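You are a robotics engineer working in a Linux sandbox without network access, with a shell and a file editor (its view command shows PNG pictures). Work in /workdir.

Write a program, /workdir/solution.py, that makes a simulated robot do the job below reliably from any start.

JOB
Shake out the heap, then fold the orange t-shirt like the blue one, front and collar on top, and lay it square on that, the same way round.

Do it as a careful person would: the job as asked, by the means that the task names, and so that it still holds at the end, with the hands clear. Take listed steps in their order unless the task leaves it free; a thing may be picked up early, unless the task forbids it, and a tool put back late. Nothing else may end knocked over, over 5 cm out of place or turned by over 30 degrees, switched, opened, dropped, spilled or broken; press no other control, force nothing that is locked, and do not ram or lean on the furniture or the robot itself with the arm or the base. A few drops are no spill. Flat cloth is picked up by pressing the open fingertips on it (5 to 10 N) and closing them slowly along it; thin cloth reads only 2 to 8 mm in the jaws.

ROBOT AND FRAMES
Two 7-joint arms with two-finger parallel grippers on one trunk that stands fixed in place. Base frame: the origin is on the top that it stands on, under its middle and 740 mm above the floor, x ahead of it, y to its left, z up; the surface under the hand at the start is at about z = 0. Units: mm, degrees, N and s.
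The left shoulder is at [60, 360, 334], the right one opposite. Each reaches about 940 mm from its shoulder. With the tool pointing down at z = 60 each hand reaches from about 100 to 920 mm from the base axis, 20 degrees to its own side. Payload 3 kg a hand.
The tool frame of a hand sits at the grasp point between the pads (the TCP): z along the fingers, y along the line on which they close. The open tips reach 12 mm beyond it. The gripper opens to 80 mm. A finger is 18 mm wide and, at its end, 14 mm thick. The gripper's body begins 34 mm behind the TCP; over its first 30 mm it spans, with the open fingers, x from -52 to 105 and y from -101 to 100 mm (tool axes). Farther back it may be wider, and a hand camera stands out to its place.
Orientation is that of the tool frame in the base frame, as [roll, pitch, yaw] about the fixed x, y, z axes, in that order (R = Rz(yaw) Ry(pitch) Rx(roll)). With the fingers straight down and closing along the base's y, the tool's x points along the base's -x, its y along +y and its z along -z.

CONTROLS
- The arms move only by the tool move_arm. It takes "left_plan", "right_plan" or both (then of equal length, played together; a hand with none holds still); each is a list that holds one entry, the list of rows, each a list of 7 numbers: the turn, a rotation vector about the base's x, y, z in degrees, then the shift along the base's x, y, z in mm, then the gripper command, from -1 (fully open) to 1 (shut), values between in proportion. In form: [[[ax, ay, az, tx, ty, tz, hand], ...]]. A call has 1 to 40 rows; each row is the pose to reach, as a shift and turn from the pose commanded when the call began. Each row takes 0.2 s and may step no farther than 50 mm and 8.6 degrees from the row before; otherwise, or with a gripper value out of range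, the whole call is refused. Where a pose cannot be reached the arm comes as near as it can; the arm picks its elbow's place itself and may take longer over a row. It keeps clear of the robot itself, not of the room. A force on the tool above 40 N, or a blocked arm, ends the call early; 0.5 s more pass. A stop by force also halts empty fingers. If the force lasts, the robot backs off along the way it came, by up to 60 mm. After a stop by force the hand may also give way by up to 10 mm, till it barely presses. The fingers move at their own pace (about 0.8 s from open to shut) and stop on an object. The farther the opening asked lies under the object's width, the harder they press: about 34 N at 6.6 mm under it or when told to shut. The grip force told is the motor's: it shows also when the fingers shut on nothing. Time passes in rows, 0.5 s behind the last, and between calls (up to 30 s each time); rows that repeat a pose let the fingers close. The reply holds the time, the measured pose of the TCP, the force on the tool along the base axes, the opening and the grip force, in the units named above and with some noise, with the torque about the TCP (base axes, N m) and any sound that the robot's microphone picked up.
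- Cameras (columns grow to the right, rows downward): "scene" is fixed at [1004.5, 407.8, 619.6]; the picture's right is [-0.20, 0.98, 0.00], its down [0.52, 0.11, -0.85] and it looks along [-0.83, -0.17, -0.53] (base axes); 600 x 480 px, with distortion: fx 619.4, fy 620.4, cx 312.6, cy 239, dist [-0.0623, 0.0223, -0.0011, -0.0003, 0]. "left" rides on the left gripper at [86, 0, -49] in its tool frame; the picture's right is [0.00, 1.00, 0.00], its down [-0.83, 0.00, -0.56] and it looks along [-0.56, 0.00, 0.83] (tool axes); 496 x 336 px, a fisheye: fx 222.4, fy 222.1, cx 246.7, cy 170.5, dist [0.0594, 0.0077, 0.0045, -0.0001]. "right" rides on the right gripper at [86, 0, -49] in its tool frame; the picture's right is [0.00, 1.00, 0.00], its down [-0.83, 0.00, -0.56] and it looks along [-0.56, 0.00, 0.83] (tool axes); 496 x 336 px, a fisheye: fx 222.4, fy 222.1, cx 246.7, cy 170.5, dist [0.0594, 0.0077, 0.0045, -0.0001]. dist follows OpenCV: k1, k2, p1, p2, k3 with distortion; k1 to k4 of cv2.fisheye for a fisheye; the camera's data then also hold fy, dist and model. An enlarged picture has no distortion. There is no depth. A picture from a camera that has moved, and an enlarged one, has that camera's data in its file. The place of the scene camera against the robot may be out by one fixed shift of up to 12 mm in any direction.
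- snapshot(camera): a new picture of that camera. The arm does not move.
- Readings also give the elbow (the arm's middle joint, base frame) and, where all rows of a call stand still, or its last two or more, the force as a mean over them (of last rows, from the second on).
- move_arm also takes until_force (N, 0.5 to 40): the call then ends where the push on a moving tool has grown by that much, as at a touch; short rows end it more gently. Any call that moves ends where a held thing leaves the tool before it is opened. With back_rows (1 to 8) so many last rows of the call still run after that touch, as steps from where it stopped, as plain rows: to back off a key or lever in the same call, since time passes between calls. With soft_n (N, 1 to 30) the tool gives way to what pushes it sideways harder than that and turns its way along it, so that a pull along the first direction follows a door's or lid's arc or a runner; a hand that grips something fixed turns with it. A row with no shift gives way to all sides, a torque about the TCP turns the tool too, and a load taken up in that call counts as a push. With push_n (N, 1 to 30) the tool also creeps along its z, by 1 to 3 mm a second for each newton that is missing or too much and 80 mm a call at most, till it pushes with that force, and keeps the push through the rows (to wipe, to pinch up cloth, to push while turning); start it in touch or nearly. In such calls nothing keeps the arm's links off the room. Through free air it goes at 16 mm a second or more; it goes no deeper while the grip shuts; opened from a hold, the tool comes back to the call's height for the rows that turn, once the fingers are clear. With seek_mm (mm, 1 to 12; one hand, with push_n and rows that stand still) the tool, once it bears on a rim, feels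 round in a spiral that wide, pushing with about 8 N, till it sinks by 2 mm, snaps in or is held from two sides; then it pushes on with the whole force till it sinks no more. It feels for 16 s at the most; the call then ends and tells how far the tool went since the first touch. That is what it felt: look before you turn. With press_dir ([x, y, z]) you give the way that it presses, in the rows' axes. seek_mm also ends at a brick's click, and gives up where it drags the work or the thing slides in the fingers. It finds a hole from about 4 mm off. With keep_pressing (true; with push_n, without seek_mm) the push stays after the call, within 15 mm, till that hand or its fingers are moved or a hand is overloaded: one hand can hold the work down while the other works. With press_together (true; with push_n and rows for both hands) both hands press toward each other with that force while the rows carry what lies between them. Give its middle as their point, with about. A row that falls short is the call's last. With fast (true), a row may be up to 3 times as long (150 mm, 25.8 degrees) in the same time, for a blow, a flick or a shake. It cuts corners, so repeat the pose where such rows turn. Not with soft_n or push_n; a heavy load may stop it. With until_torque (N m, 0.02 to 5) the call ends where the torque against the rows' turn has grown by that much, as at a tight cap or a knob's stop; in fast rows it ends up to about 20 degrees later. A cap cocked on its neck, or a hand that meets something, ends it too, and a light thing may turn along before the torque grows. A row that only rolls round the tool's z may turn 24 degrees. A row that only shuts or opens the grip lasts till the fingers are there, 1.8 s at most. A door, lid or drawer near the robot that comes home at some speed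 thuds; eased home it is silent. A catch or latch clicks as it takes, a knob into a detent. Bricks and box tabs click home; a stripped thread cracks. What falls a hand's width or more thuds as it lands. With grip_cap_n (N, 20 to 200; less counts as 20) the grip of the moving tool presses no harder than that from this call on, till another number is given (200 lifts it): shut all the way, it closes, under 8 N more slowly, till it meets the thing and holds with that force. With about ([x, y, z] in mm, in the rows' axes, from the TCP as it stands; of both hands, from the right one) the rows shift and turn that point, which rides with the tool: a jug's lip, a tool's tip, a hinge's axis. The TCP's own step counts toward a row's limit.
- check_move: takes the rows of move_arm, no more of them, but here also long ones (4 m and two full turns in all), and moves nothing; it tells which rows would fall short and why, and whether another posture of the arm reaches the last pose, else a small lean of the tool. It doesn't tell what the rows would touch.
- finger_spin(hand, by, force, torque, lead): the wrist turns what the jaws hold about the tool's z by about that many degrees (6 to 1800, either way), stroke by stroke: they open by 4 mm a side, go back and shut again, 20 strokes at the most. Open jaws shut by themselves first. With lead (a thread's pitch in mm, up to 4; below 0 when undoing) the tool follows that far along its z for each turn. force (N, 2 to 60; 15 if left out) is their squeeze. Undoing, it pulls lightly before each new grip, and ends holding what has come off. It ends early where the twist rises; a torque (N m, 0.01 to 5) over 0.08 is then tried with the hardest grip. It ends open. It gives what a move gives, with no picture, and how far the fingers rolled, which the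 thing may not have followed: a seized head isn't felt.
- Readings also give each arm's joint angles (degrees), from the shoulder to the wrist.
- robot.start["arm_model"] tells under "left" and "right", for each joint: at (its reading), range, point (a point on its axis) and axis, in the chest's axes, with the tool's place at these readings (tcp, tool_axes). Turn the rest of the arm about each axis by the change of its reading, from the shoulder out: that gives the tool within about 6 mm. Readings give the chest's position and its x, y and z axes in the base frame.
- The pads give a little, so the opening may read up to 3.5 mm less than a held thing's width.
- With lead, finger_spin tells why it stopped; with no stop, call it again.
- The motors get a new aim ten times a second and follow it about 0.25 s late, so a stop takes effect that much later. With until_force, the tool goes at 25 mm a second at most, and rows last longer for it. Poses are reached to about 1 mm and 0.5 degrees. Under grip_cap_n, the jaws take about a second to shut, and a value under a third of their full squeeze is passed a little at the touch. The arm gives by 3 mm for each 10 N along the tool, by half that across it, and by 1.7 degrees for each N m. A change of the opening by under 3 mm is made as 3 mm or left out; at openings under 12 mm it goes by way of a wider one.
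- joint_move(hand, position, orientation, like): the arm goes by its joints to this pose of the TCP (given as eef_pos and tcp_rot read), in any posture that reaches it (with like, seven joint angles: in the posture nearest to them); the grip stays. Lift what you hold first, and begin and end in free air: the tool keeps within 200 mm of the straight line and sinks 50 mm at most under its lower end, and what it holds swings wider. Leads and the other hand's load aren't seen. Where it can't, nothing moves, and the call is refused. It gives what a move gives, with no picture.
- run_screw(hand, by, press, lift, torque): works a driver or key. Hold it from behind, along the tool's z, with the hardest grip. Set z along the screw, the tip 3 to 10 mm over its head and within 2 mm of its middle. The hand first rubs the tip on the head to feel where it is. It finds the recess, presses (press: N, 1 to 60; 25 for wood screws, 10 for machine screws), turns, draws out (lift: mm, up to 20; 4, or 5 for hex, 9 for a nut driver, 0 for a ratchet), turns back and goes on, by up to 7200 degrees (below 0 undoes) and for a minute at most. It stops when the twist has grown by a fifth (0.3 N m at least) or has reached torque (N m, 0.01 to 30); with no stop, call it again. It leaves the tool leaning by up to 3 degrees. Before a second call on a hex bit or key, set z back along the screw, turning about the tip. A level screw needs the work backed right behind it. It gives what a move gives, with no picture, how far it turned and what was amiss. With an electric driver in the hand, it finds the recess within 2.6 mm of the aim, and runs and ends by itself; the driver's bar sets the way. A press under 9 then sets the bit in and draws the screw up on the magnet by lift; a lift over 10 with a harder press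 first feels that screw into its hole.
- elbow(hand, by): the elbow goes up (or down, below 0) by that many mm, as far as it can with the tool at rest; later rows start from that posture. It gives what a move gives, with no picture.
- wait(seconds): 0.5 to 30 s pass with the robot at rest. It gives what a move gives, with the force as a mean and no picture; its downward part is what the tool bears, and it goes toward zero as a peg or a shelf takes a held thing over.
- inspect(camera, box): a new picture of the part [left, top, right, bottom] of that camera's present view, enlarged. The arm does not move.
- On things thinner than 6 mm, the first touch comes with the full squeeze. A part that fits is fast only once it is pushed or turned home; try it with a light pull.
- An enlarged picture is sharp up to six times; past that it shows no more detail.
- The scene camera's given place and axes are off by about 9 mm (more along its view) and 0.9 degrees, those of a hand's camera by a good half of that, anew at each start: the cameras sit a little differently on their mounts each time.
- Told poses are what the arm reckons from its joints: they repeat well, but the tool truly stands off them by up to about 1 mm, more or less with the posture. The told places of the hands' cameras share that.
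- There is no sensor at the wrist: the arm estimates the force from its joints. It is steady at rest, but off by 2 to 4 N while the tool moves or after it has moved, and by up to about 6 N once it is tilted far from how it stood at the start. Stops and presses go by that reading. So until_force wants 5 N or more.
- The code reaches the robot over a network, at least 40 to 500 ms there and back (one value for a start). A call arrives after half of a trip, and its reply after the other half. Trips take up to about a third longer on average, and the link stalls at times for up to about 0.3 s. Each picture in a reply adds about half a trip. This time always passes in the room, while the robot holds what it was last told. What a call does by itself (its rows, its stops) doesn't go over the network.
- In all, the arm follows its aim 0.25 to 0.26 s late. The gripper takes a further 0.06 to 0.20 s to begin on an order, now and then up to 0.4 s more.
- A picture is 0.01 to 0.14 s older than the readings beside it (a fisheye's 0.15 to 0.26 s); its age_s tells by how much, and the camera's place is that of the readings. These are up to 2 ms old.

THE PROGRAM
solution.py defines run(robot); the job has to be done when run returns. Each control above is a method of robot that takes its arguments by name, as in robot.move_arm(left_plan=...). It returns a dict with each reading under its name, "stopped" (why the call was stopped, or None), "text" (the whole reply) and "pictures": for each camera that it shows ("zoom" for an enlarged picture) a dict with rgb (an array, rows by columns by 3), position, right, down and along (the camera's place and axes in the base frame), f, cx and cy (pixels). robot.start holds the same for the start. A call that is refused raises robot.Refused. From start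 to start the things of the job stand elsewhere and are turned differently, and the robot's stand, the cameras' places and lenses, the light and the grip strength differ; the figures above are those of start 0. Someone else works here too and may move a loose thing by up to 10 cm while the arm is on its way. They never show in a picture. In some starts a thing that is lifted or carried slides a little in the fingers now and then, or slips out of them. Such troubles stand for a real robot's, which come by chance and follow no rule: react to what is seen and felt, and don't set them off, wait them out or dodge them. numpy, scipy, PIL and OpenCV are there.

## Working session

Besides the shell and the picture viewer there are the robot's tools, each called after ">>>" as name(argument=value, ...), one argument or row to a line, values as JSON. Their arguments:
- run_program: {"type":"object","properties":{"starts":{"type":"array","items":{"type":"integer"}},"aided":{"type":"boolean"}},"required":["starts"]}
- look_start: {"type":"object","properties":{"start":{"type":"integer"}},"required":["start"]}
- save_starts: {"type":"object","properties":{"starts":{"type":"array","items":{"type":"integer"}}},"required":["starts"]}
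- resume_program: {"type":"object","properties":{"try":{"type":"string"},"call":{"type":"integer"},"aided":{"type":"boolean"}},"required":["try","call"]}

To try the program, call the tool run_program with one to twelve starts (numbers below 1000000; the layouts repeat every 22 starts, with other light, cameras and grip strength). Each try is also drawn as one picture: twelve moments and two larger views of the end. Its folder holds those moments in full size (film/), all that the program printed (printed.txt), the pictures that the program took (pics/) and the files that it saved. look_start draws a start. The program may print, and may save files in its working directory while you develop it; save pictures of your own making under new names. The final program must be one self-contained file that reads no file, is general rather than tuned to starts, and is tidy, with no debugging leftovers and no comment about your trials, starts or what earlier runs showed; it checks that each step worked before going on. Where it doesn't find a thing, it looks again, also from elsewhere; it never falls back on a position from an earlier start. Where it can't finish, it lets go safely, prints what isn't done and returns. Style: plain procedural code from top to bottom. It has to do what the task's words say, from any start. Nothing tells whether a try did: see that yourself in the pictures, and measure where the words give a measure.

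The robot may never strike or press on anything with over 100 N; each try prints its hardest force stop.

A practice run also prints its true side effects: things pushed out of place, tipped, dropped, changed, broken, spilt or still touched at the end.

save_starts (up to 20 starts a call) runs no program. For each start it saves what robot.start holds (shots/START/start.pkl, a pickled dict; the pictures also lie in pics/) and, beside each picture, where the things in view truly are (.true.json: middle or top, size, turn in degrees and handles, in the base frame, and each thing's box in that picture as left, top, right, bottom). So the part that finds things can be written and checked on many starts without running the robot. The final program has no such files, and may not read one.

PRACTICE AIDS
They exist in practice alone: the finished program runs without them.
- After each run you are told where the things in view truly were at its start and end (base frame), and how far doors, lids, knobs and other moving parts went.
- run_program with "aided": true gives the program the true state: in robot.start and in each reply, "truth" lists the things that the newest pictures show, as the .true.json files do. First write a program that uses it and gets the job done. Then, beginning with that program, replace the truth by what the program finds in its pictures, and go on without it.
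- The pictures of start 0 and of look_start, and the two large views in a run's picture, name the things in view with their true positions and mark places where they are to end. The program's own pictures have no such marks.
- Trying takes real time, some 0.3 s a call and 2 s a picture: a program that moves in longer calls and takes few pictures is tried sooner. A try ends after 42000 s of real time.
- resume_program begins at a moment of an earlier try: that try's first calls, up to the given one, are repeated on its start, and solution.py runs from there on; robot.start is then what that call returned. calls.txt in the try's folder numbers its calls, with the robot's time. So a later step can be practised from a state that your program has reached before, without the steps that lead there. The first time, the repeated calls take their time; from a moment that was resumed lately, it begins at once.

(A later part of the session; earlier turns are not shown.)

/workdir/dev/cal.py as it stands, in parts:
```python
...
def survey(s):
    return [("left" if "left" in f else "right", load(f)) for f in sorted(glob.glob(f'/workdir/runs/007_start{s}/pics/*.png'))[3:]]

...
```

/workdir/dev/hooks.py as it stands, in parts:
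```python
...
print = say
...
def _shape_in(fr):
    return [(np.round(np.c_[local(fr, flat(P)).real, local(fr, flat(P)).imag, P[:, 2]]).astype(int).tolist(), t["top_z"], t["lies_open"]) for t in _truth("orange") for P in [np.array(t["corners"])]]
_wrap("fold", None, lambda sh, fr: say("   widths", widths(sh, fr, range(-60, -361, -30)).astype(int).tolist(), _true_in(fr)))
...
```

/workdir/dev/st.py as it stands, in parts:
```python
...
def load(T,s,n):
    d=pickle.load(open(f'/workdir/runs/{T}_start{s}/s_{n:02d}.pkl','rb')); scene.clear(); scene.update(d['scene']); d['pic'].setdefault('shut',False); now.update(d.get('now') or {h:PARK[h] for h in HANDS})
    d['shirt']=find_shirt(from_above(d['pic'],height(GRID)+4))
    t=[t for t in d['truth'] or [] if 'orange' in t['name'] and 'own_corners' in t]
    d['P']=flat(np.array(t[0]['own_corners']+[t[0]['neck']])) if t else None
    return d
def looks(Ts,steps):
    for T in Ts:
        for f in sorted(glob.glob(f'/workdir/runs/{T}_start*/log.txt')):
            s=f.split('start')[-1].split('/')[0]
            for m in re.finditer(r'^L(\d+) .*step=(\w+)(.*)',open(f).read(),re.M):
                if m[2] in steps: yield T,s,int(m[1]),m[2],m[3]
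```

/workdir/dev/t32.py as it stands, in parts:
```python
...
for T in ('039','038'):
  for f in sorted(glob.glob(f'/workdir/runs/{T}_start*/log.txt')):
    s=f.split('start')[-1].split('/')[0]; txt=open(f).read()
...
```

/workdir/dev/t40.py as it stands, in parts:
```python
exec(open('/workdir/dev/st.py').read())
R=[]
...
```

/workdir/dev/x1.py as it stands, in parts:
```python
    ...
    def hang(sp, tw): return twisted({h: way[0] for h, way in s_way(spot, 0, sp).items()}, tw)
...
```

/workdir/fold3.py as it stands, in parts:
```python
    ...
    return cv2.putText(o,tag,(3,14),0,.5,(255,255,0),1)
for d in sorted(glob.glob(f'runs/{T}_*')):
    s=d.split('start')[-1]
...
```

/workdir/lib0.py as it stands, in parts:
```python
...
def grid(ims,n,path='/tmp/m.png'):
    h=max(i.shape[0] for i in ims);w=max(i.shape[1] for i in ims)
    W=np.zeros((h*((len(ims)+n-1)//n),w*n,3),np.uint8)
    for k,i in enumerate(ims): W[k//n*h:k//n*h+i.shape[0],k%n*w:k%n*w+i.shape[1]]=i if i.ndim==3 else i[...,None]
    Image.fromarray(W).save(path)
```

View /tmp/m.png

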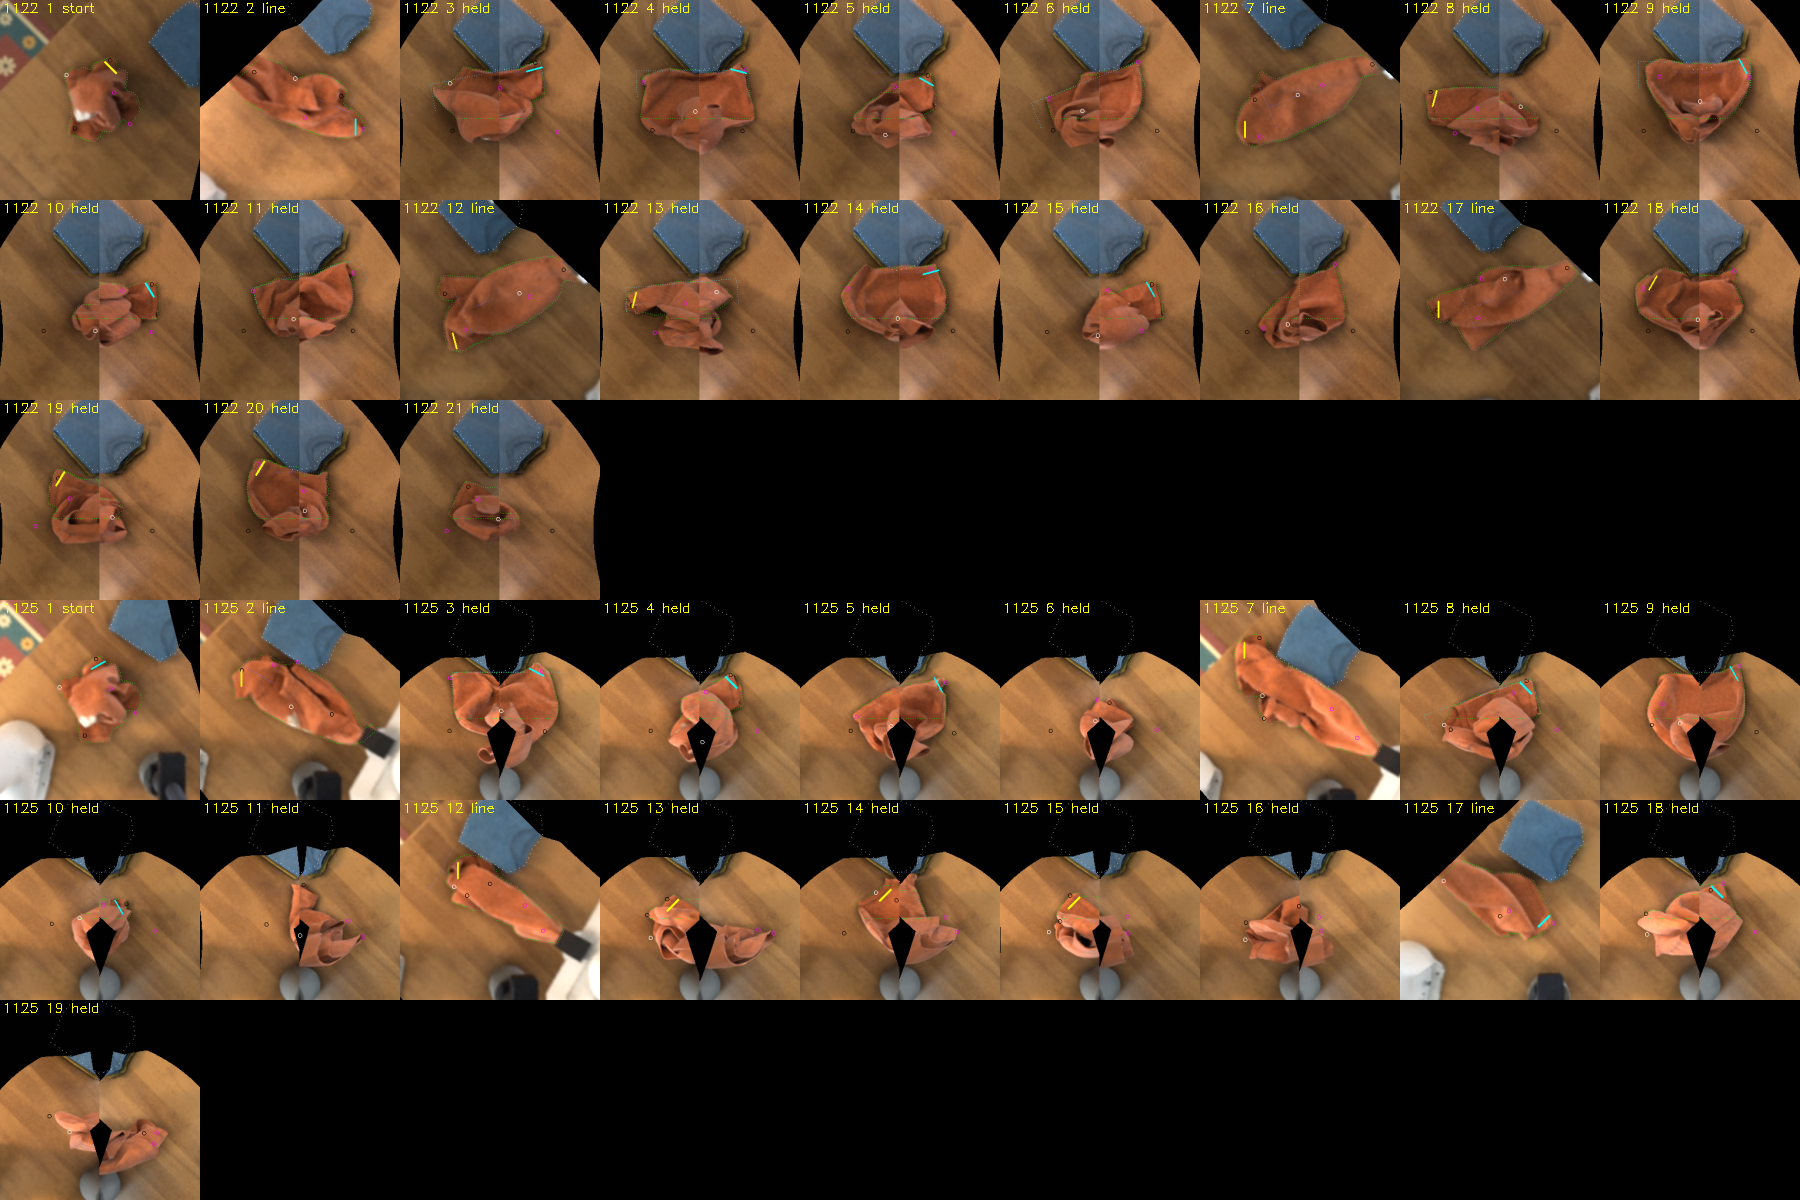

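```bash
cd /workdir && cat > held.py <<'EOF'
# held.py <try> [kinds] : held looks by the kind of hold (from truth)
from lib0 import *
import sys,re,glob,ast
T=sys.argv[1]; K=sys.argv[2].split(',') if len(sys.argv)>2 else ['SS']; S=int(sys.argv[3]) if len(sys.argv)>3 else 260; ims=[]
for d in sorted(glob.glob(f'runs/{T}_start*')):
    s=d.split('start')[-1]; txt=open(d+'/log.txt').read(); seq=[]
    for m in re.finditer(r'laid tips .*? span (\d+).*\nL(\d+) .*step=held.*?(\[.*\])\n(?:   fit 70 (\S+))?',txt):
        P=ast.literal_eval(m[3]); k='??'
        if P:
            P=np.array(P[0],float)[:5]; k=''
            for y in (128,-128):
                D=np.linalg.norm(P-[-150,y,155],axis=1); k+='HHSSN'[D.argmin()] if D.min()<50 else 'hhssn'[D.argmin()] if D.min()<90 else '-'
        seq.append(f'{m[2]}:{k}/{m[1]}/{m[4]}')
        if k.upper() in K or 'all' in K:
            i=np.array(Image.open(f'{d}/v_{int(m[2]):02d}.png').convert('RGB'))[85:-115,50:-50]; i=cv2.resize(i,(S,S*2//3),interpolation=cv2.INTER_AREA)
            ims.append(cv2.putText(i,f'{s} {m[2]} {k} {m[1]} {m[4]}',(2,12),0,.45,(255,255,0),1))
    print(s,' '.join(seq))
grid(ims,1820//S)
EOF
python3 held.py 040 SS 300
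```

```text
1122 3:SH/320/0.69 4:SS/302/0.70 5:SH/307/0.52 6:SS/271/0.64 8:hS/320/0.60 9:SS/320/0.72 10:SH/320/0.50 11:SS/310/0.74 13:HS/320/0.64 14:SS/320/0.56 15:SH/292/0.52 16:SS/312/0.40 18:SS/320/0.52 19:HS/310/0.45 20:SS/300/0.55 21:HS/313/0.38
1123 3:HS/320/0.68 4:SS/288/0.74 5:SH/320/0.47 6:SS/301/0.71 8:HS/320/0.49 9:sS/303/0.88
1124 3:HS/309/0.59 4:SS/288/0.76
1125 3:SS/295/0.63 4:SH/303/0.41 5:SS/279/0.57 6:SH/291/None 8:sH/320/0.64 9:sS/264/0.61 10:sH/295/0.27 11:s-/228/None 13:N-/267/0.32 14:S-/249/0.40 15:N-/233/0.33 16:--/240/None 18:-H/315/0.58 19:-H/242/None
1126 3:NH/312/0.81 6:SH/320/0.54 7:SS/294/0.92 11:Sh/270/0.62 12:SS/299/0.95
1129 3:SS/320/0.72 4:SH/317/0.81 7:SS/320/0.75 8:HS/319/0.56 9:SS/314/0.62 10:HS/300/0.42 12:HS/320/0.62 13:SS/299/0.86
1132 3:SS/320/1.00
1133 3:NH/305/0.36 4:SH/260/0.57 5:SS/262/0.59 6:SH/294/0.31 8:sH/320/0.60 9:sS/250/0.63 10:sH/311/0.40 11:-H/228/0.40 15:SS/320/0.98
1134 4:SS/320/0.81
1136 3:SH/314/0.69 5:SH/307/0.40 6:SS/278/0.75
1139 3:HS/319/0.63 4:SS/297/0.91
1141 3:SS/291/0.75 6:HS/296/0.61 7:SS/266/0.91 12:SH/320/0.65 13:SS/309/0.65 14:SH/320/0.56 15:SS/301/0.66
```

View /tmp/m.png

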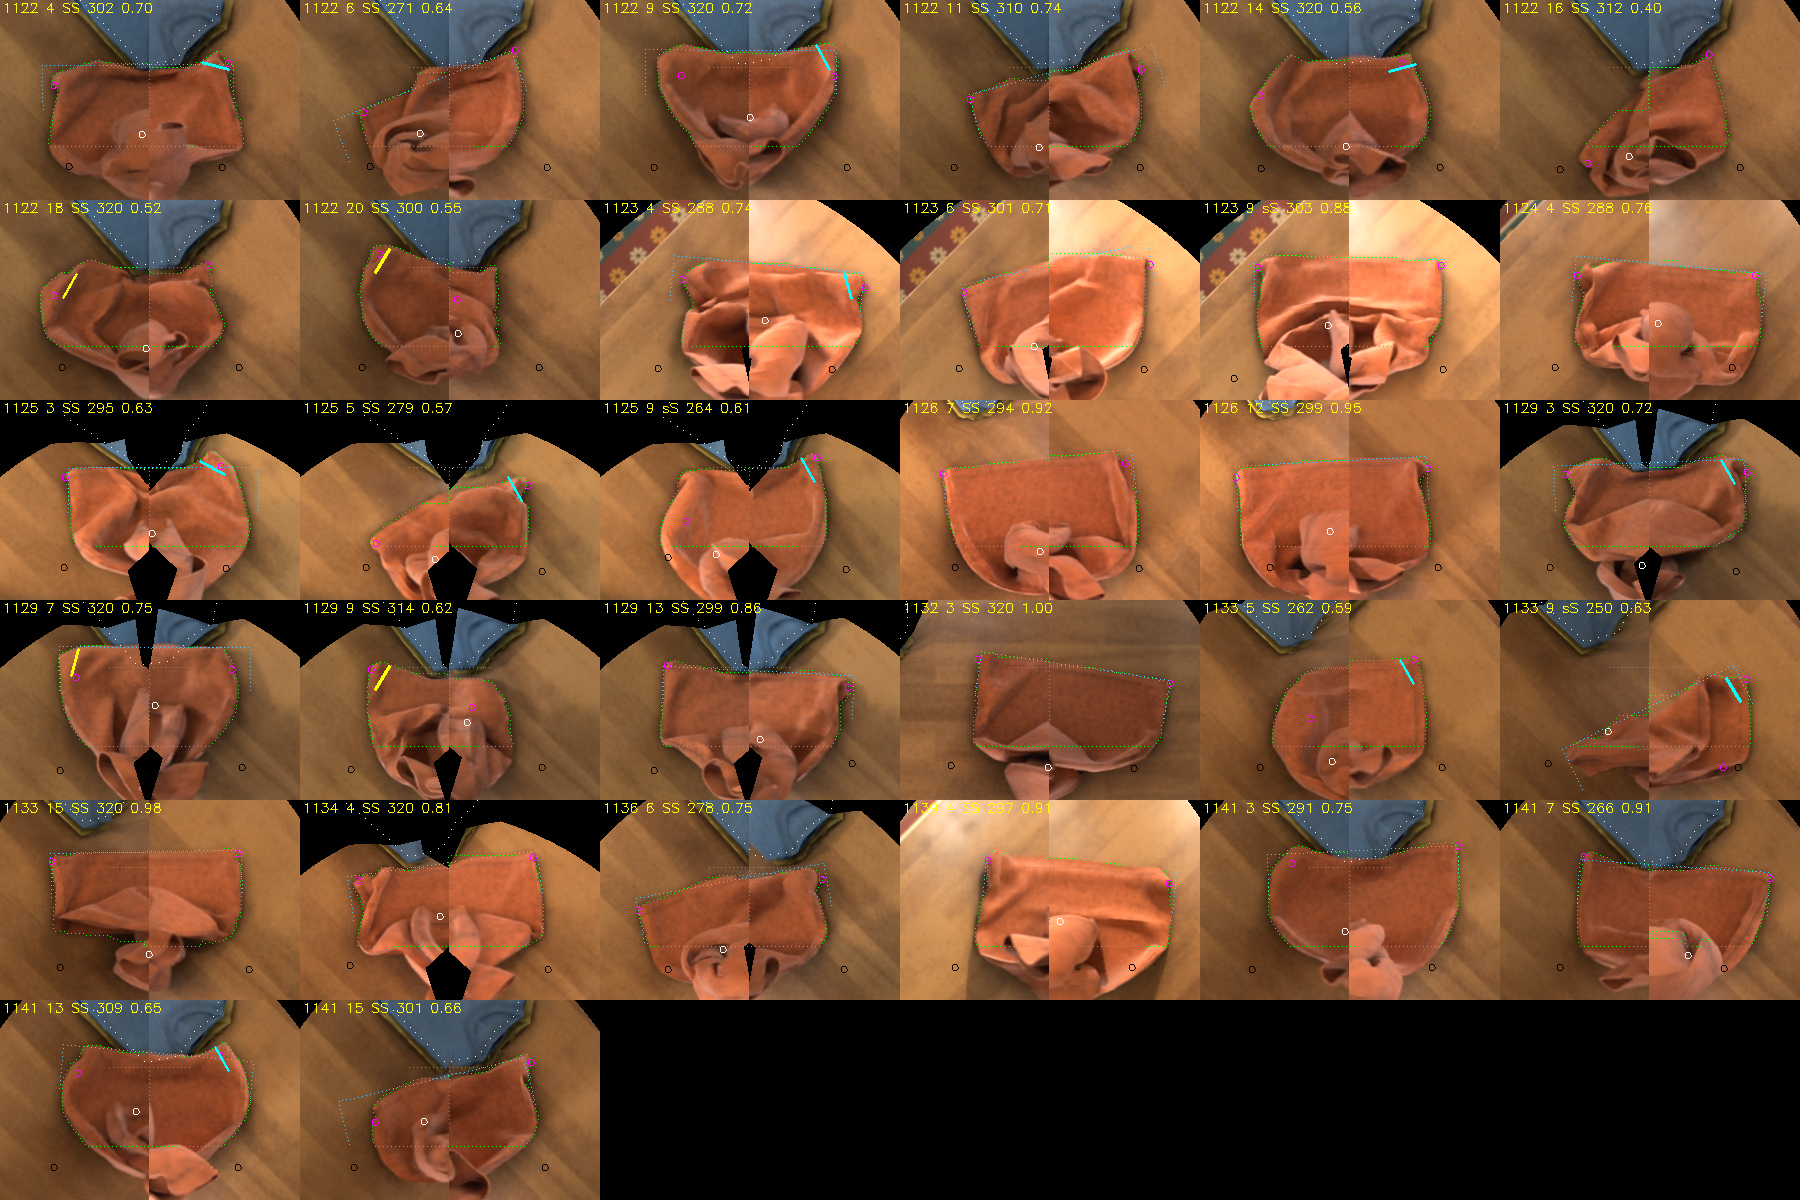

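```bash
cd /workdir && python3 - <<'EOF'
exec(open('/workdir/dev/st.py').read())
import sys; sys.path.insert(0,'/workdir')
from lib0 import grid
from PIL import Image
ims=[]
for T,s,n,st,_ in looks(['040'],['folded']):
    d=load(T,s,n)
    if s=='1126':
        for t in d['truth']: print(t)
    t=[t for t in d['truth'] if 'orange' in t['name']][0]; print(s,{k:t[k] for k in t if k in('size','yaw','top_z','lies_open')})
    ims.append(cv2.putText(cv2.resize(np.array(Image.open(f'runs/040_start{s}/z_{n:02d}.png').convert('RGB')),(450,450),interpolation=cv2.INTER_AREA),s,(3,14),0,.6,(255,255,0),1))
grid(ims,4)
EOF
ls runs/040_start1126 runs/040_start1126/film | head -80 | tr '\n' ' '
```

```text
1123 {'top_z': 51.0, 'lies_open': 0.3}
1124 {'top_z': 46.0, 'lies_open': 0.32}
{'name': 'orange t-shirt', 'centre': [632.0, 101.0, 56.0], 'corners': [[645.0, 221.0, 51.0], [511.0, 128.0, 54.0], [630.0, -13.0, 58.0], [754.0, 87.0, 52.0]], 'top_z': 90.0, 'own_corners': [[591.0, 58.0, 52.0], [564.0, 70.0, 61.0], [554.0, 116.0, 49.0], [615.0, 56.0, 59.0]], 'lies_open': 0.28, 'neck': [547.0, 45.0, 66.0]}
{'name': 'folded blue t-shirt', 'centre': [629.0, 104.0, 30.0], 'size': [180.0, 199.0, 20.0], 'yaw': 130.0, 'tilt': 0, 'foot_top_z': [20.0, 41.0]}
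1126 {'top_z': 90.0, 'lies_open': 0.28}
1129 {'top_z': 76.0, 'lies_open': 0.32}
1132 {'top_z': 40.0, 'lies_open': 0.3}
1134 {'top_z': 81.0, 'lies_open': 0.35}
1136 {'top_z': 86.0, 'lies_open': 0.34}
1139 {'top_z': 40.0, 'lies_open': 0.31}
runs/040_start1126: calls.txt film film.png log.txt m_03.pkl m_06.pkl m_07.pkl m_11.pkl m_12.pkl pics printed.txt s_01.pkl s_02.pkl s_04.pkl s_05.pkl s_08.pkl s_09.pkl s_10.pkl s_13.pkl s_14.pkl s_15.pkl s_16.pkl s_17.pkl solution.py v_01.png v_02.png v_03.png v_04.png v_05.png v_06.png v_07.png v_08.png v_09.png v_10.png v_11.png v_12.png v_13.png v_14.png v_15.png v_16.png v_17.png x_01hang.png x_02laid.png x_03done.png z_17.png  runs/040_start1126/film: 00_0s.png 01_25s.png 02_44s.png 03_72s.png 04_101s.png 05_130s.png 06_159s.png 07_199s.png 08_249s.png 09_312s.png 10_367s.png 11_433s.png 
```

View /tmp/m.png

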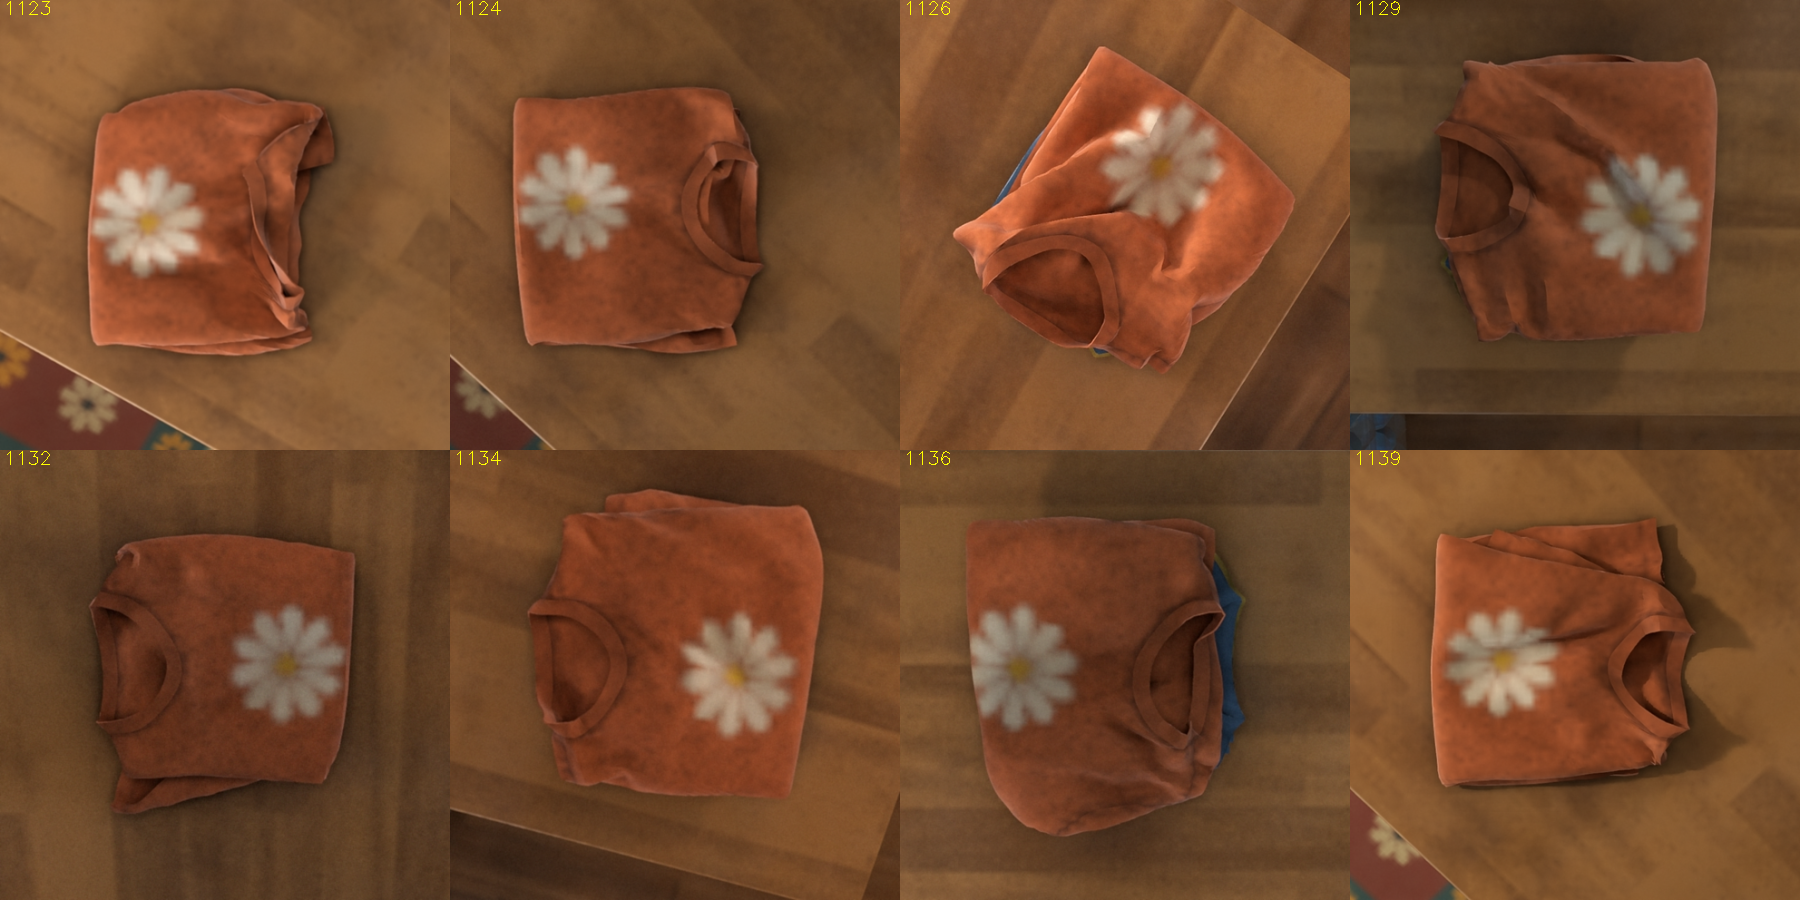

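View /workdir/runs/040_start1126/film.png

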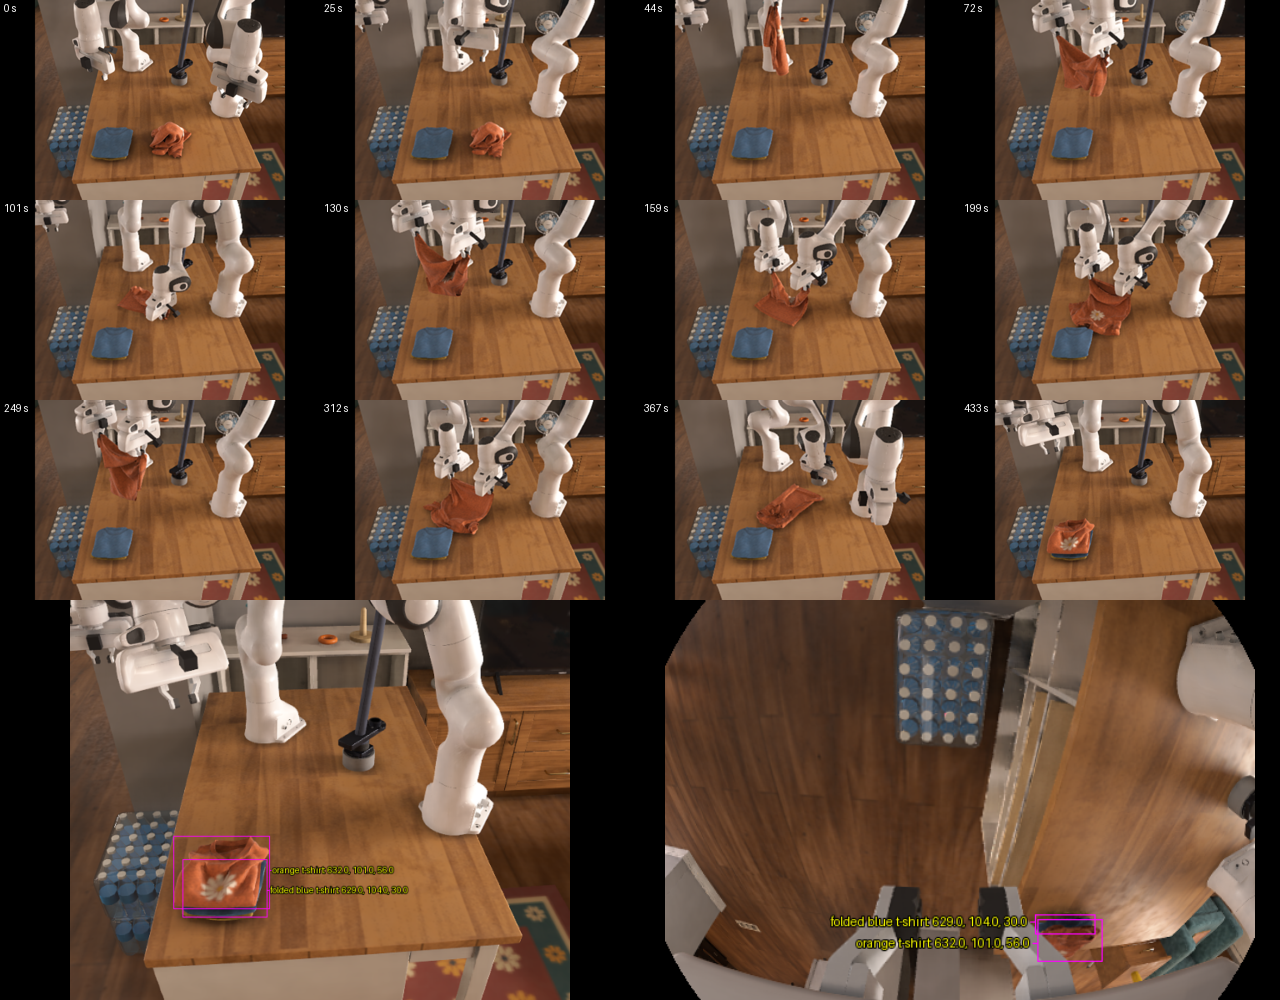

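```bash
cd /workdir && cat > hang.py <<'EOF'
# hang.py <try> [starts]: scene zoom + both held cameras at the hang
from lib0 import *
import sys,glob,re,json,os
T=sys.argv[1]; S=sys.argv[2].split(',') if len(sys.argv)>2 else None; ims=[]
for d in sorted(glob.glob(f'runs/{T}_*')):
    s=d.split('start')[-1]; x=sorted(glob.glob(d+'/x_*hang.png'))
    if not x or S and s not in S: continue
    P=sorted(glob.glob(d+'/pics/*.png')); k=[i for i,p in enumerate(P) if 'zoom' in p][0]
    for f in [x[0]]+P[k+1:k+3]:
        i=np.array(Image.open(f).convert('RGB'))
        if 'hang' not in f: i=i[:300,98:398]
        ims.append(cv2.putText(cv2.resize(i,(300,300),interpolation=cv2.INTER_AREA),s+' '+os.path.basename(f)[:-4],(3,14),0,.5,(255,255,0),1))
grid(ims,6)
EOF
python3 hang.py 040; grep -h "hang" runs/040_*/log.txt
```

```text
   hang [[[91, 41, 64], [29, -53, 47], [44, -1, 300], [1, 0, 337], [-37, -19, 371], [13, -5, 246]]]
   hang [[[8, 20, 59], [46, -76, 48], [25, -9, 295], [63, 44, 285], [-36, 3, 382], [3, -2, 236]]]
   hang [[[7, 12, 106], [15, 3, 102], [38, -71, 371], [8, -2, 393], [-28, -11, 433], [6, -2, 293]]]
   hang [[[34, 24, 107], [41, -61, 85], [28, -12, 354], [34, 24, 385], [-19, -9, 442], [4, -3, 287]]]
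   hang [[[58, 40, 52], [8, -32, 63], [34, 15, 330], [3, -2, 318], [-21, 2, 387], [6, 1, 245]]]
   hang [[[20, -23, 107], [15, -39, 90], [43, -10, 351], [43, 96, 359], [-22, -10, 426], [7, -5, 288]]]
   hang [[[2, 20, 97], [37, -113, 97], [29, -27, 360], [41, 28, 349], [-24, 3, 424], [8, -12, 287]]]
   hang [[[24, 50, 86], [20, -31, 88], [45, -54, 315], [31, 19, 348], [-27, -10, 433], [4, -4, 277]]]
   hang [[[44, 72, 35], [1, -21, 48], [69, -34, 297], [36, 70, 266], [-31, -7, 389], [4, 1, 235]]]
```

View /tmp/m.png

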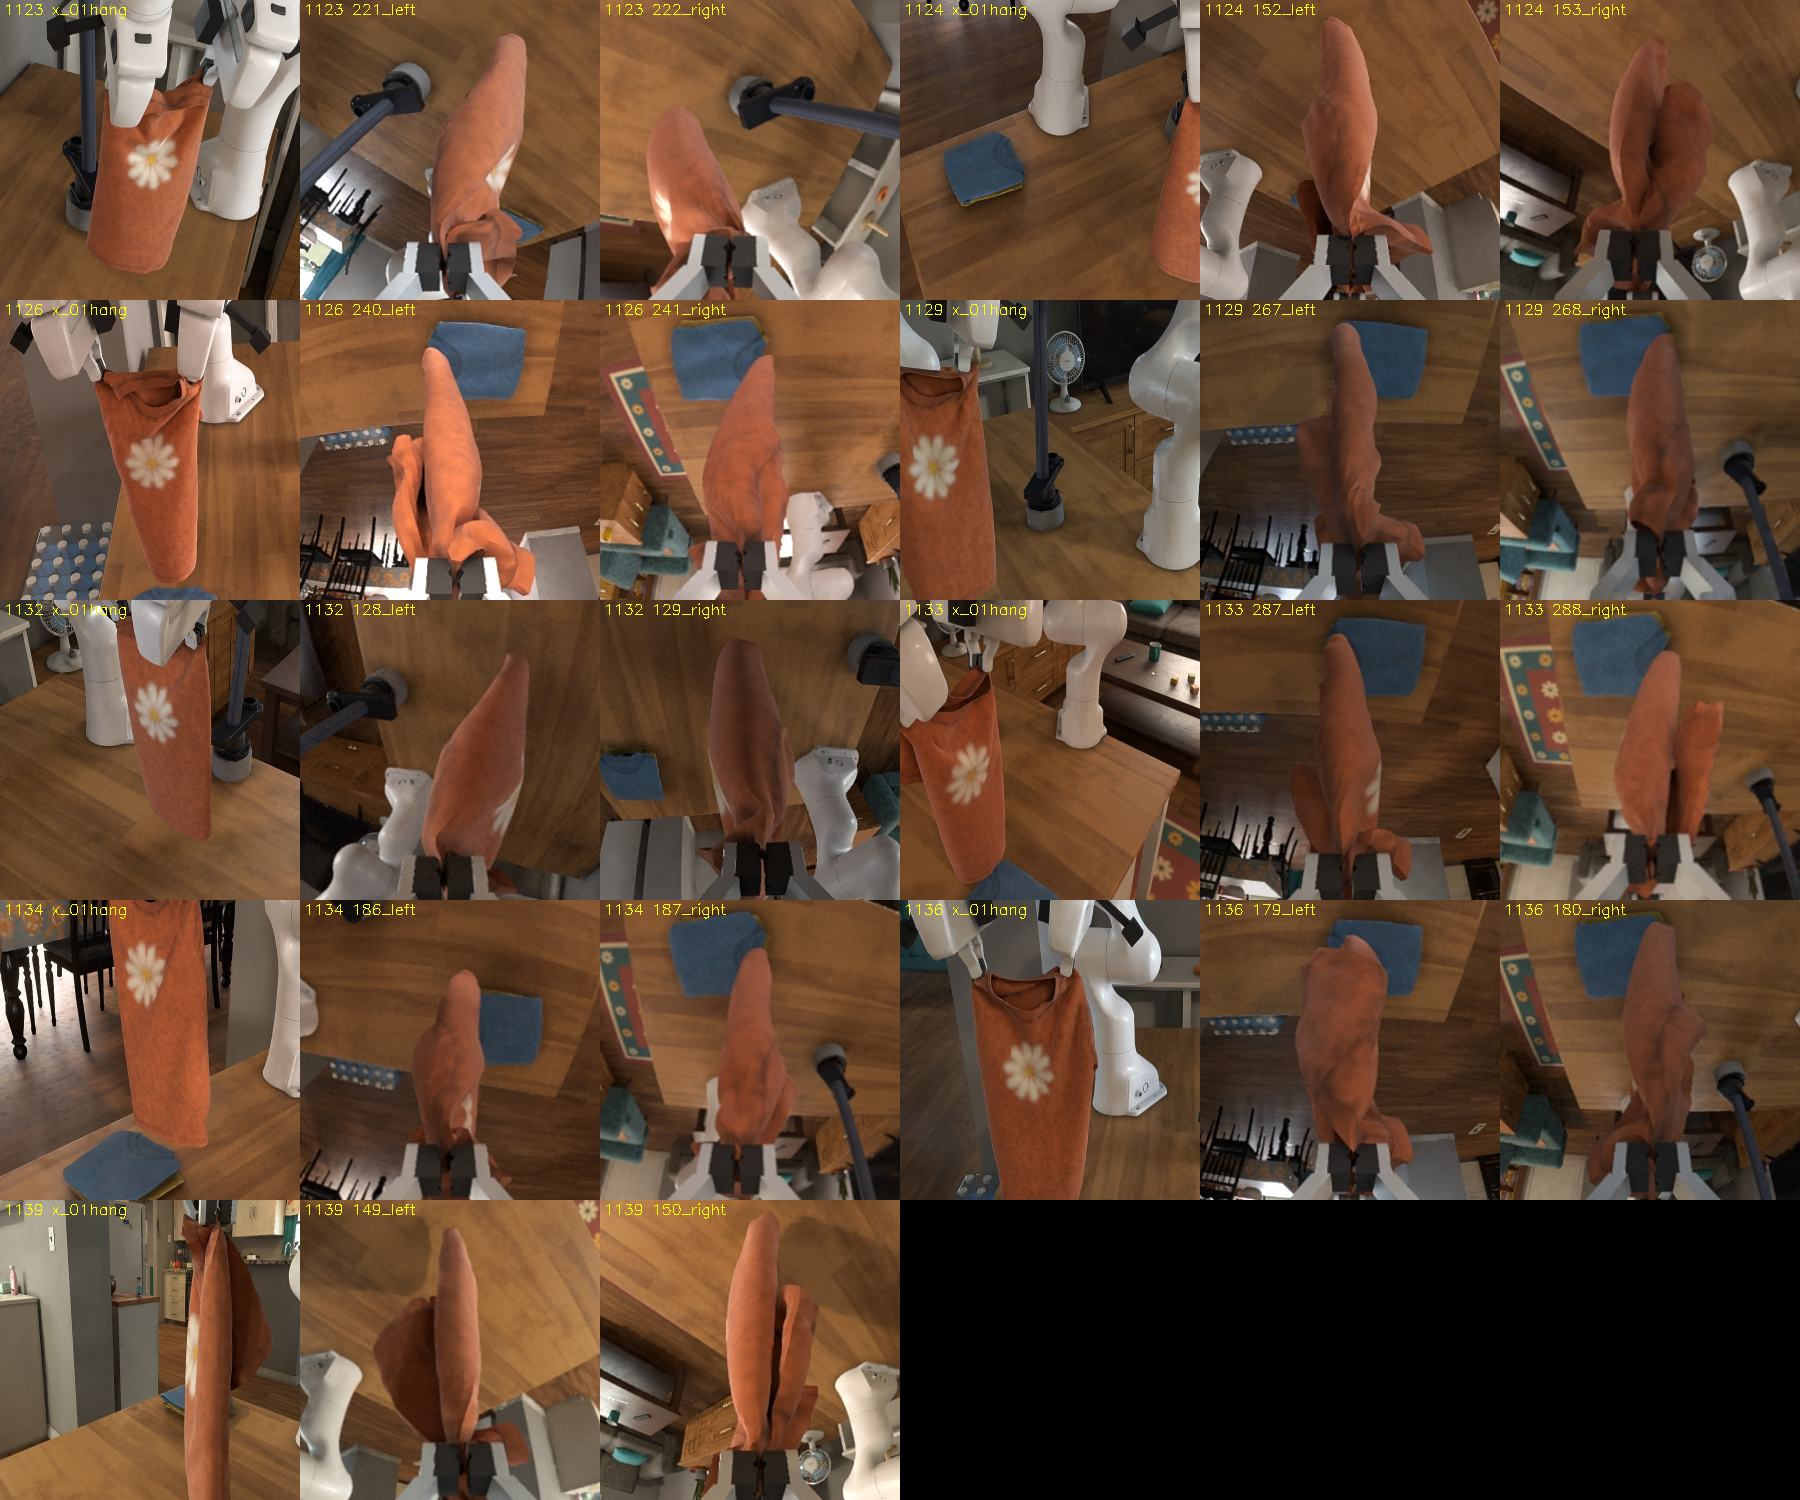

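```bash
cd /workdir
grep -B7 -A3 'fell short' runs/040_start1123/log.txt | cut -c1-260 | head -24; grep -h -E 'wrist off|elbow off|NOROOM|REFUSED|TEXT' runs/040_*/log.txt | cut -c1-200 | head -20; for s in 1124 1126 1132 1133 1136 1139; do grep -E 'pinch.* l\[.* r\[' runs/040_start$s/log.txt | tail -1 | cut -c1-170; done
```

```text
   pinch t=291 c=142 r[354, -376, 14, 155, 0, 0] op 3.5 [z15.8 F5 [z15.9 F4 [z15.9 F5 [z15.9 F6
   release t=293 c=143 r[422, -231, 30, 155, 0, 0] op 3.5
L12 t=298 c=147 real=2664 step=sleeve mid (318,-173) area 74 print 0 whole True held []
   widths [[90, 93, 95, 96, 95, 95, 97, 102, 108, 113, 116], [95, 98, 96, 96, 96, 97, 100, 103, 103, 106, 106]] [[[-380, -72, 4], [-380, 92, 11], [-95, 54, 15], [-94, 7, 21], [-10, 5, 5], [-186, 2, 8]]]
   pinch t=308 c=151 r[208, -30, 15, 155, 0, 0] op 4.1 [z16.0 F2 [z15.9 F3
   release t=310 c=152 r[188, -72, 30, 155, 0, 0] op 4.1
   TEXT arm can: row 2 (row 2: the arm would meet the robot's body; short by 55.0 mm and 0.0 degrees) right_eef_pos: [460.4, -570.0, 340.0] right_tcp_rot: [-179.9, 0.0, -129.8] right_wrist_force: [1.5, 0.7, 0.8] right_torque: [0.04, 0.17, -0.21] right_opening:
step broken off: a hand fell short
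   recover t=320 c=156 l[188, -206, 112, -25, 0, 0] op 27.8 r[460, -571, 340, 50, 0, 0] op 30.2 []
L13 t=331 c=163 real=2813 step=cornerX mid (320,-180) area 71 print 0 whole True held []
   widths [[91, 93, 96, 96, 95, 95, 92, 91, 86, 77, 74], [95, 98, 96, 96, 96, 97, 100, 103, 103, 106, 106]] [[[-381, -73, 4], [-376, 21, 15], [-95, 54, 15], [-94, 7, 21], [-10, 5, 5], [-187, -1, 9]]]
   TEXT arm can: row 2 (row 2: the arm would meet the robot's body; short by 61.0 mm and 0.0 degrees) right_eef_pos: [460.4, -570.0, 339.8] right_tcp_rot: [180.0, 0.1, -130.1] right_wrist_force: [1.5, 0.1, -0.1] right_torque: [0.27, 0.09, 0.06] right_opening: 
step broken off: a hand fell short
   recover t=340 c=166 l[164, -196, 117, -25, 4, -1] op 27.8 r[460, -570, 340, 50, 0, 0] op 30.2 []
L14 t=350 c=173 real=2831 step=cornerX mid (320,-180) area 71 print 0 whole True held []
   widths [[91, 93, 96, 96, 95, 95, 92, 91, 86, 77, 74], [95, 98, 96, 96, 96, 97, 100, 103, 103, 106, 106]] [[[-381, -73, 4], [-376, 21, 15], [-95, 54, 15], [-94, 7, 21], [-10, 5, 5], [-187, -1, 9]]]
   TEXT arm can: row 2 (row 2: the arm would meet the robot's body; short by 55.0 mm and 0.0 degrees) right_eef_pos: [460.4, -570.0, 340.0] right_tcp_rot: [-179.9, 0.0, -129.8] right_wrist_force: [1.5
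   TEXT arm can: row 2 (row 2: the arm would meet the robot's body; short by 61.0 mm and 0.0 degrees) right_eef_pos: [460.4, -570.0, 339.8] right_tcp_rot: [180.0, 0.1, -130.1] right_wrist_force: [1.5,
   wrist off left [275.0, 128.0, 45.0, -90.0, 0.0, 0.0, 34.0] [10.4, 11.9, 23.7, 164.8, -50.5, 6.5, -6.1]
   elbow off left 140 [215.0, 9.0, 535.0, -120.0, 0.0, 0.0, 0.0] [16.9, -38.3, 32.7, 117.3, 19.2, 96.0, -74.1]
   elbow off left 142 [269.0, -68.0, 535.0, -112.0, 0.0, 0.0, 0.0] [-10.8, -30.9, 55.0, 102.5, 24.7, 96.1, -69.7]
   wrist off left [320.0, 128.0, 45.0, -90.0, 0.0, 0.0, 34.0] [-82.3, -18.9, 138.0, 158.2, 59.4, 14.3, -91.1]
   wrist off right [125.0, -89.0, 17.0, 176.0, 12.0, -1.0, 28.0] [91.4, 14.9, -5.8, 162.8, 80.1, 13.5, -169.7]
   wrist off right [141.0, -84.0, 15.0, 190.0, 2.0, 0.0, 28.0] [68.7, 17.4, 16.6, 166.5, 52.3, -4.0, -157.6]
   wrist off left [330.0, 64.0, 80.0, -33.0, -9.0, 6.0, 0.0] [5.1, 12.6, 31.1, 154.7, -68.0, 7.9, 68.6]
   wrist off left [402.0, -4.0, 75.0, -42.0, -11.0, 10.0, 0.0] [24.1, 21.4, 14.6, 140.9, -53.9, 5.5, 48.7]
   pinch t=300 c=116 l[541, 108, 16, -58, -5, 8] op 2.8 r[620, -18, 18, 122, 5, -8] op 2.4 [z17.5 F1 [z17.1 F1 [z19.2 F6 [z19.9 F4
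   pinch t=413 c=197 l[444, 117, 16, -86, -1, 8] op 3.6 r[454, -41, 16, 94, 1, -10] op 2.5 [z17.6 F1 [z17.3 F2 [z17.3 F5 [z17.2 F3
   pinch t=206 c=97 l[652, 35, 16, -90, 0, 10] op 2.8 r[651, -114, 17, 90, 0, -10] op 2.3 [z17.3 F3 [z16.9 F2 [z18.0 F4 [z18.4 F3
   pinch t=573 c=240 l[434, 55, 17, -91, 0, 10] op 3.9 r[431, -94, 17, 89, 0, -8] op 4.5 [z17.8 F6 [z17.8 F5 [z17.9 F1 [z17.9 F0
   pinch t=296 c=142 l[467, 52, 55, -93, 1, 10] op 2.6 r[459, -98, 57, 87, -1, -10] op 2.9 [z58.6 F5 STOP [z58.1 F6 [z57.1 F3 STOP [z56.7 F6 [z58.0 F2 STOP [z58.2 F4
   pinch t=240 c=115 l[553, -99, 16, -127, 6, 8] op 4.2 r[471, -205, 16, 53, -4, -5] op 2.8 [z17.5 F4 [z17.6 F4 [z16.8 F4 [z16.6 F4
```

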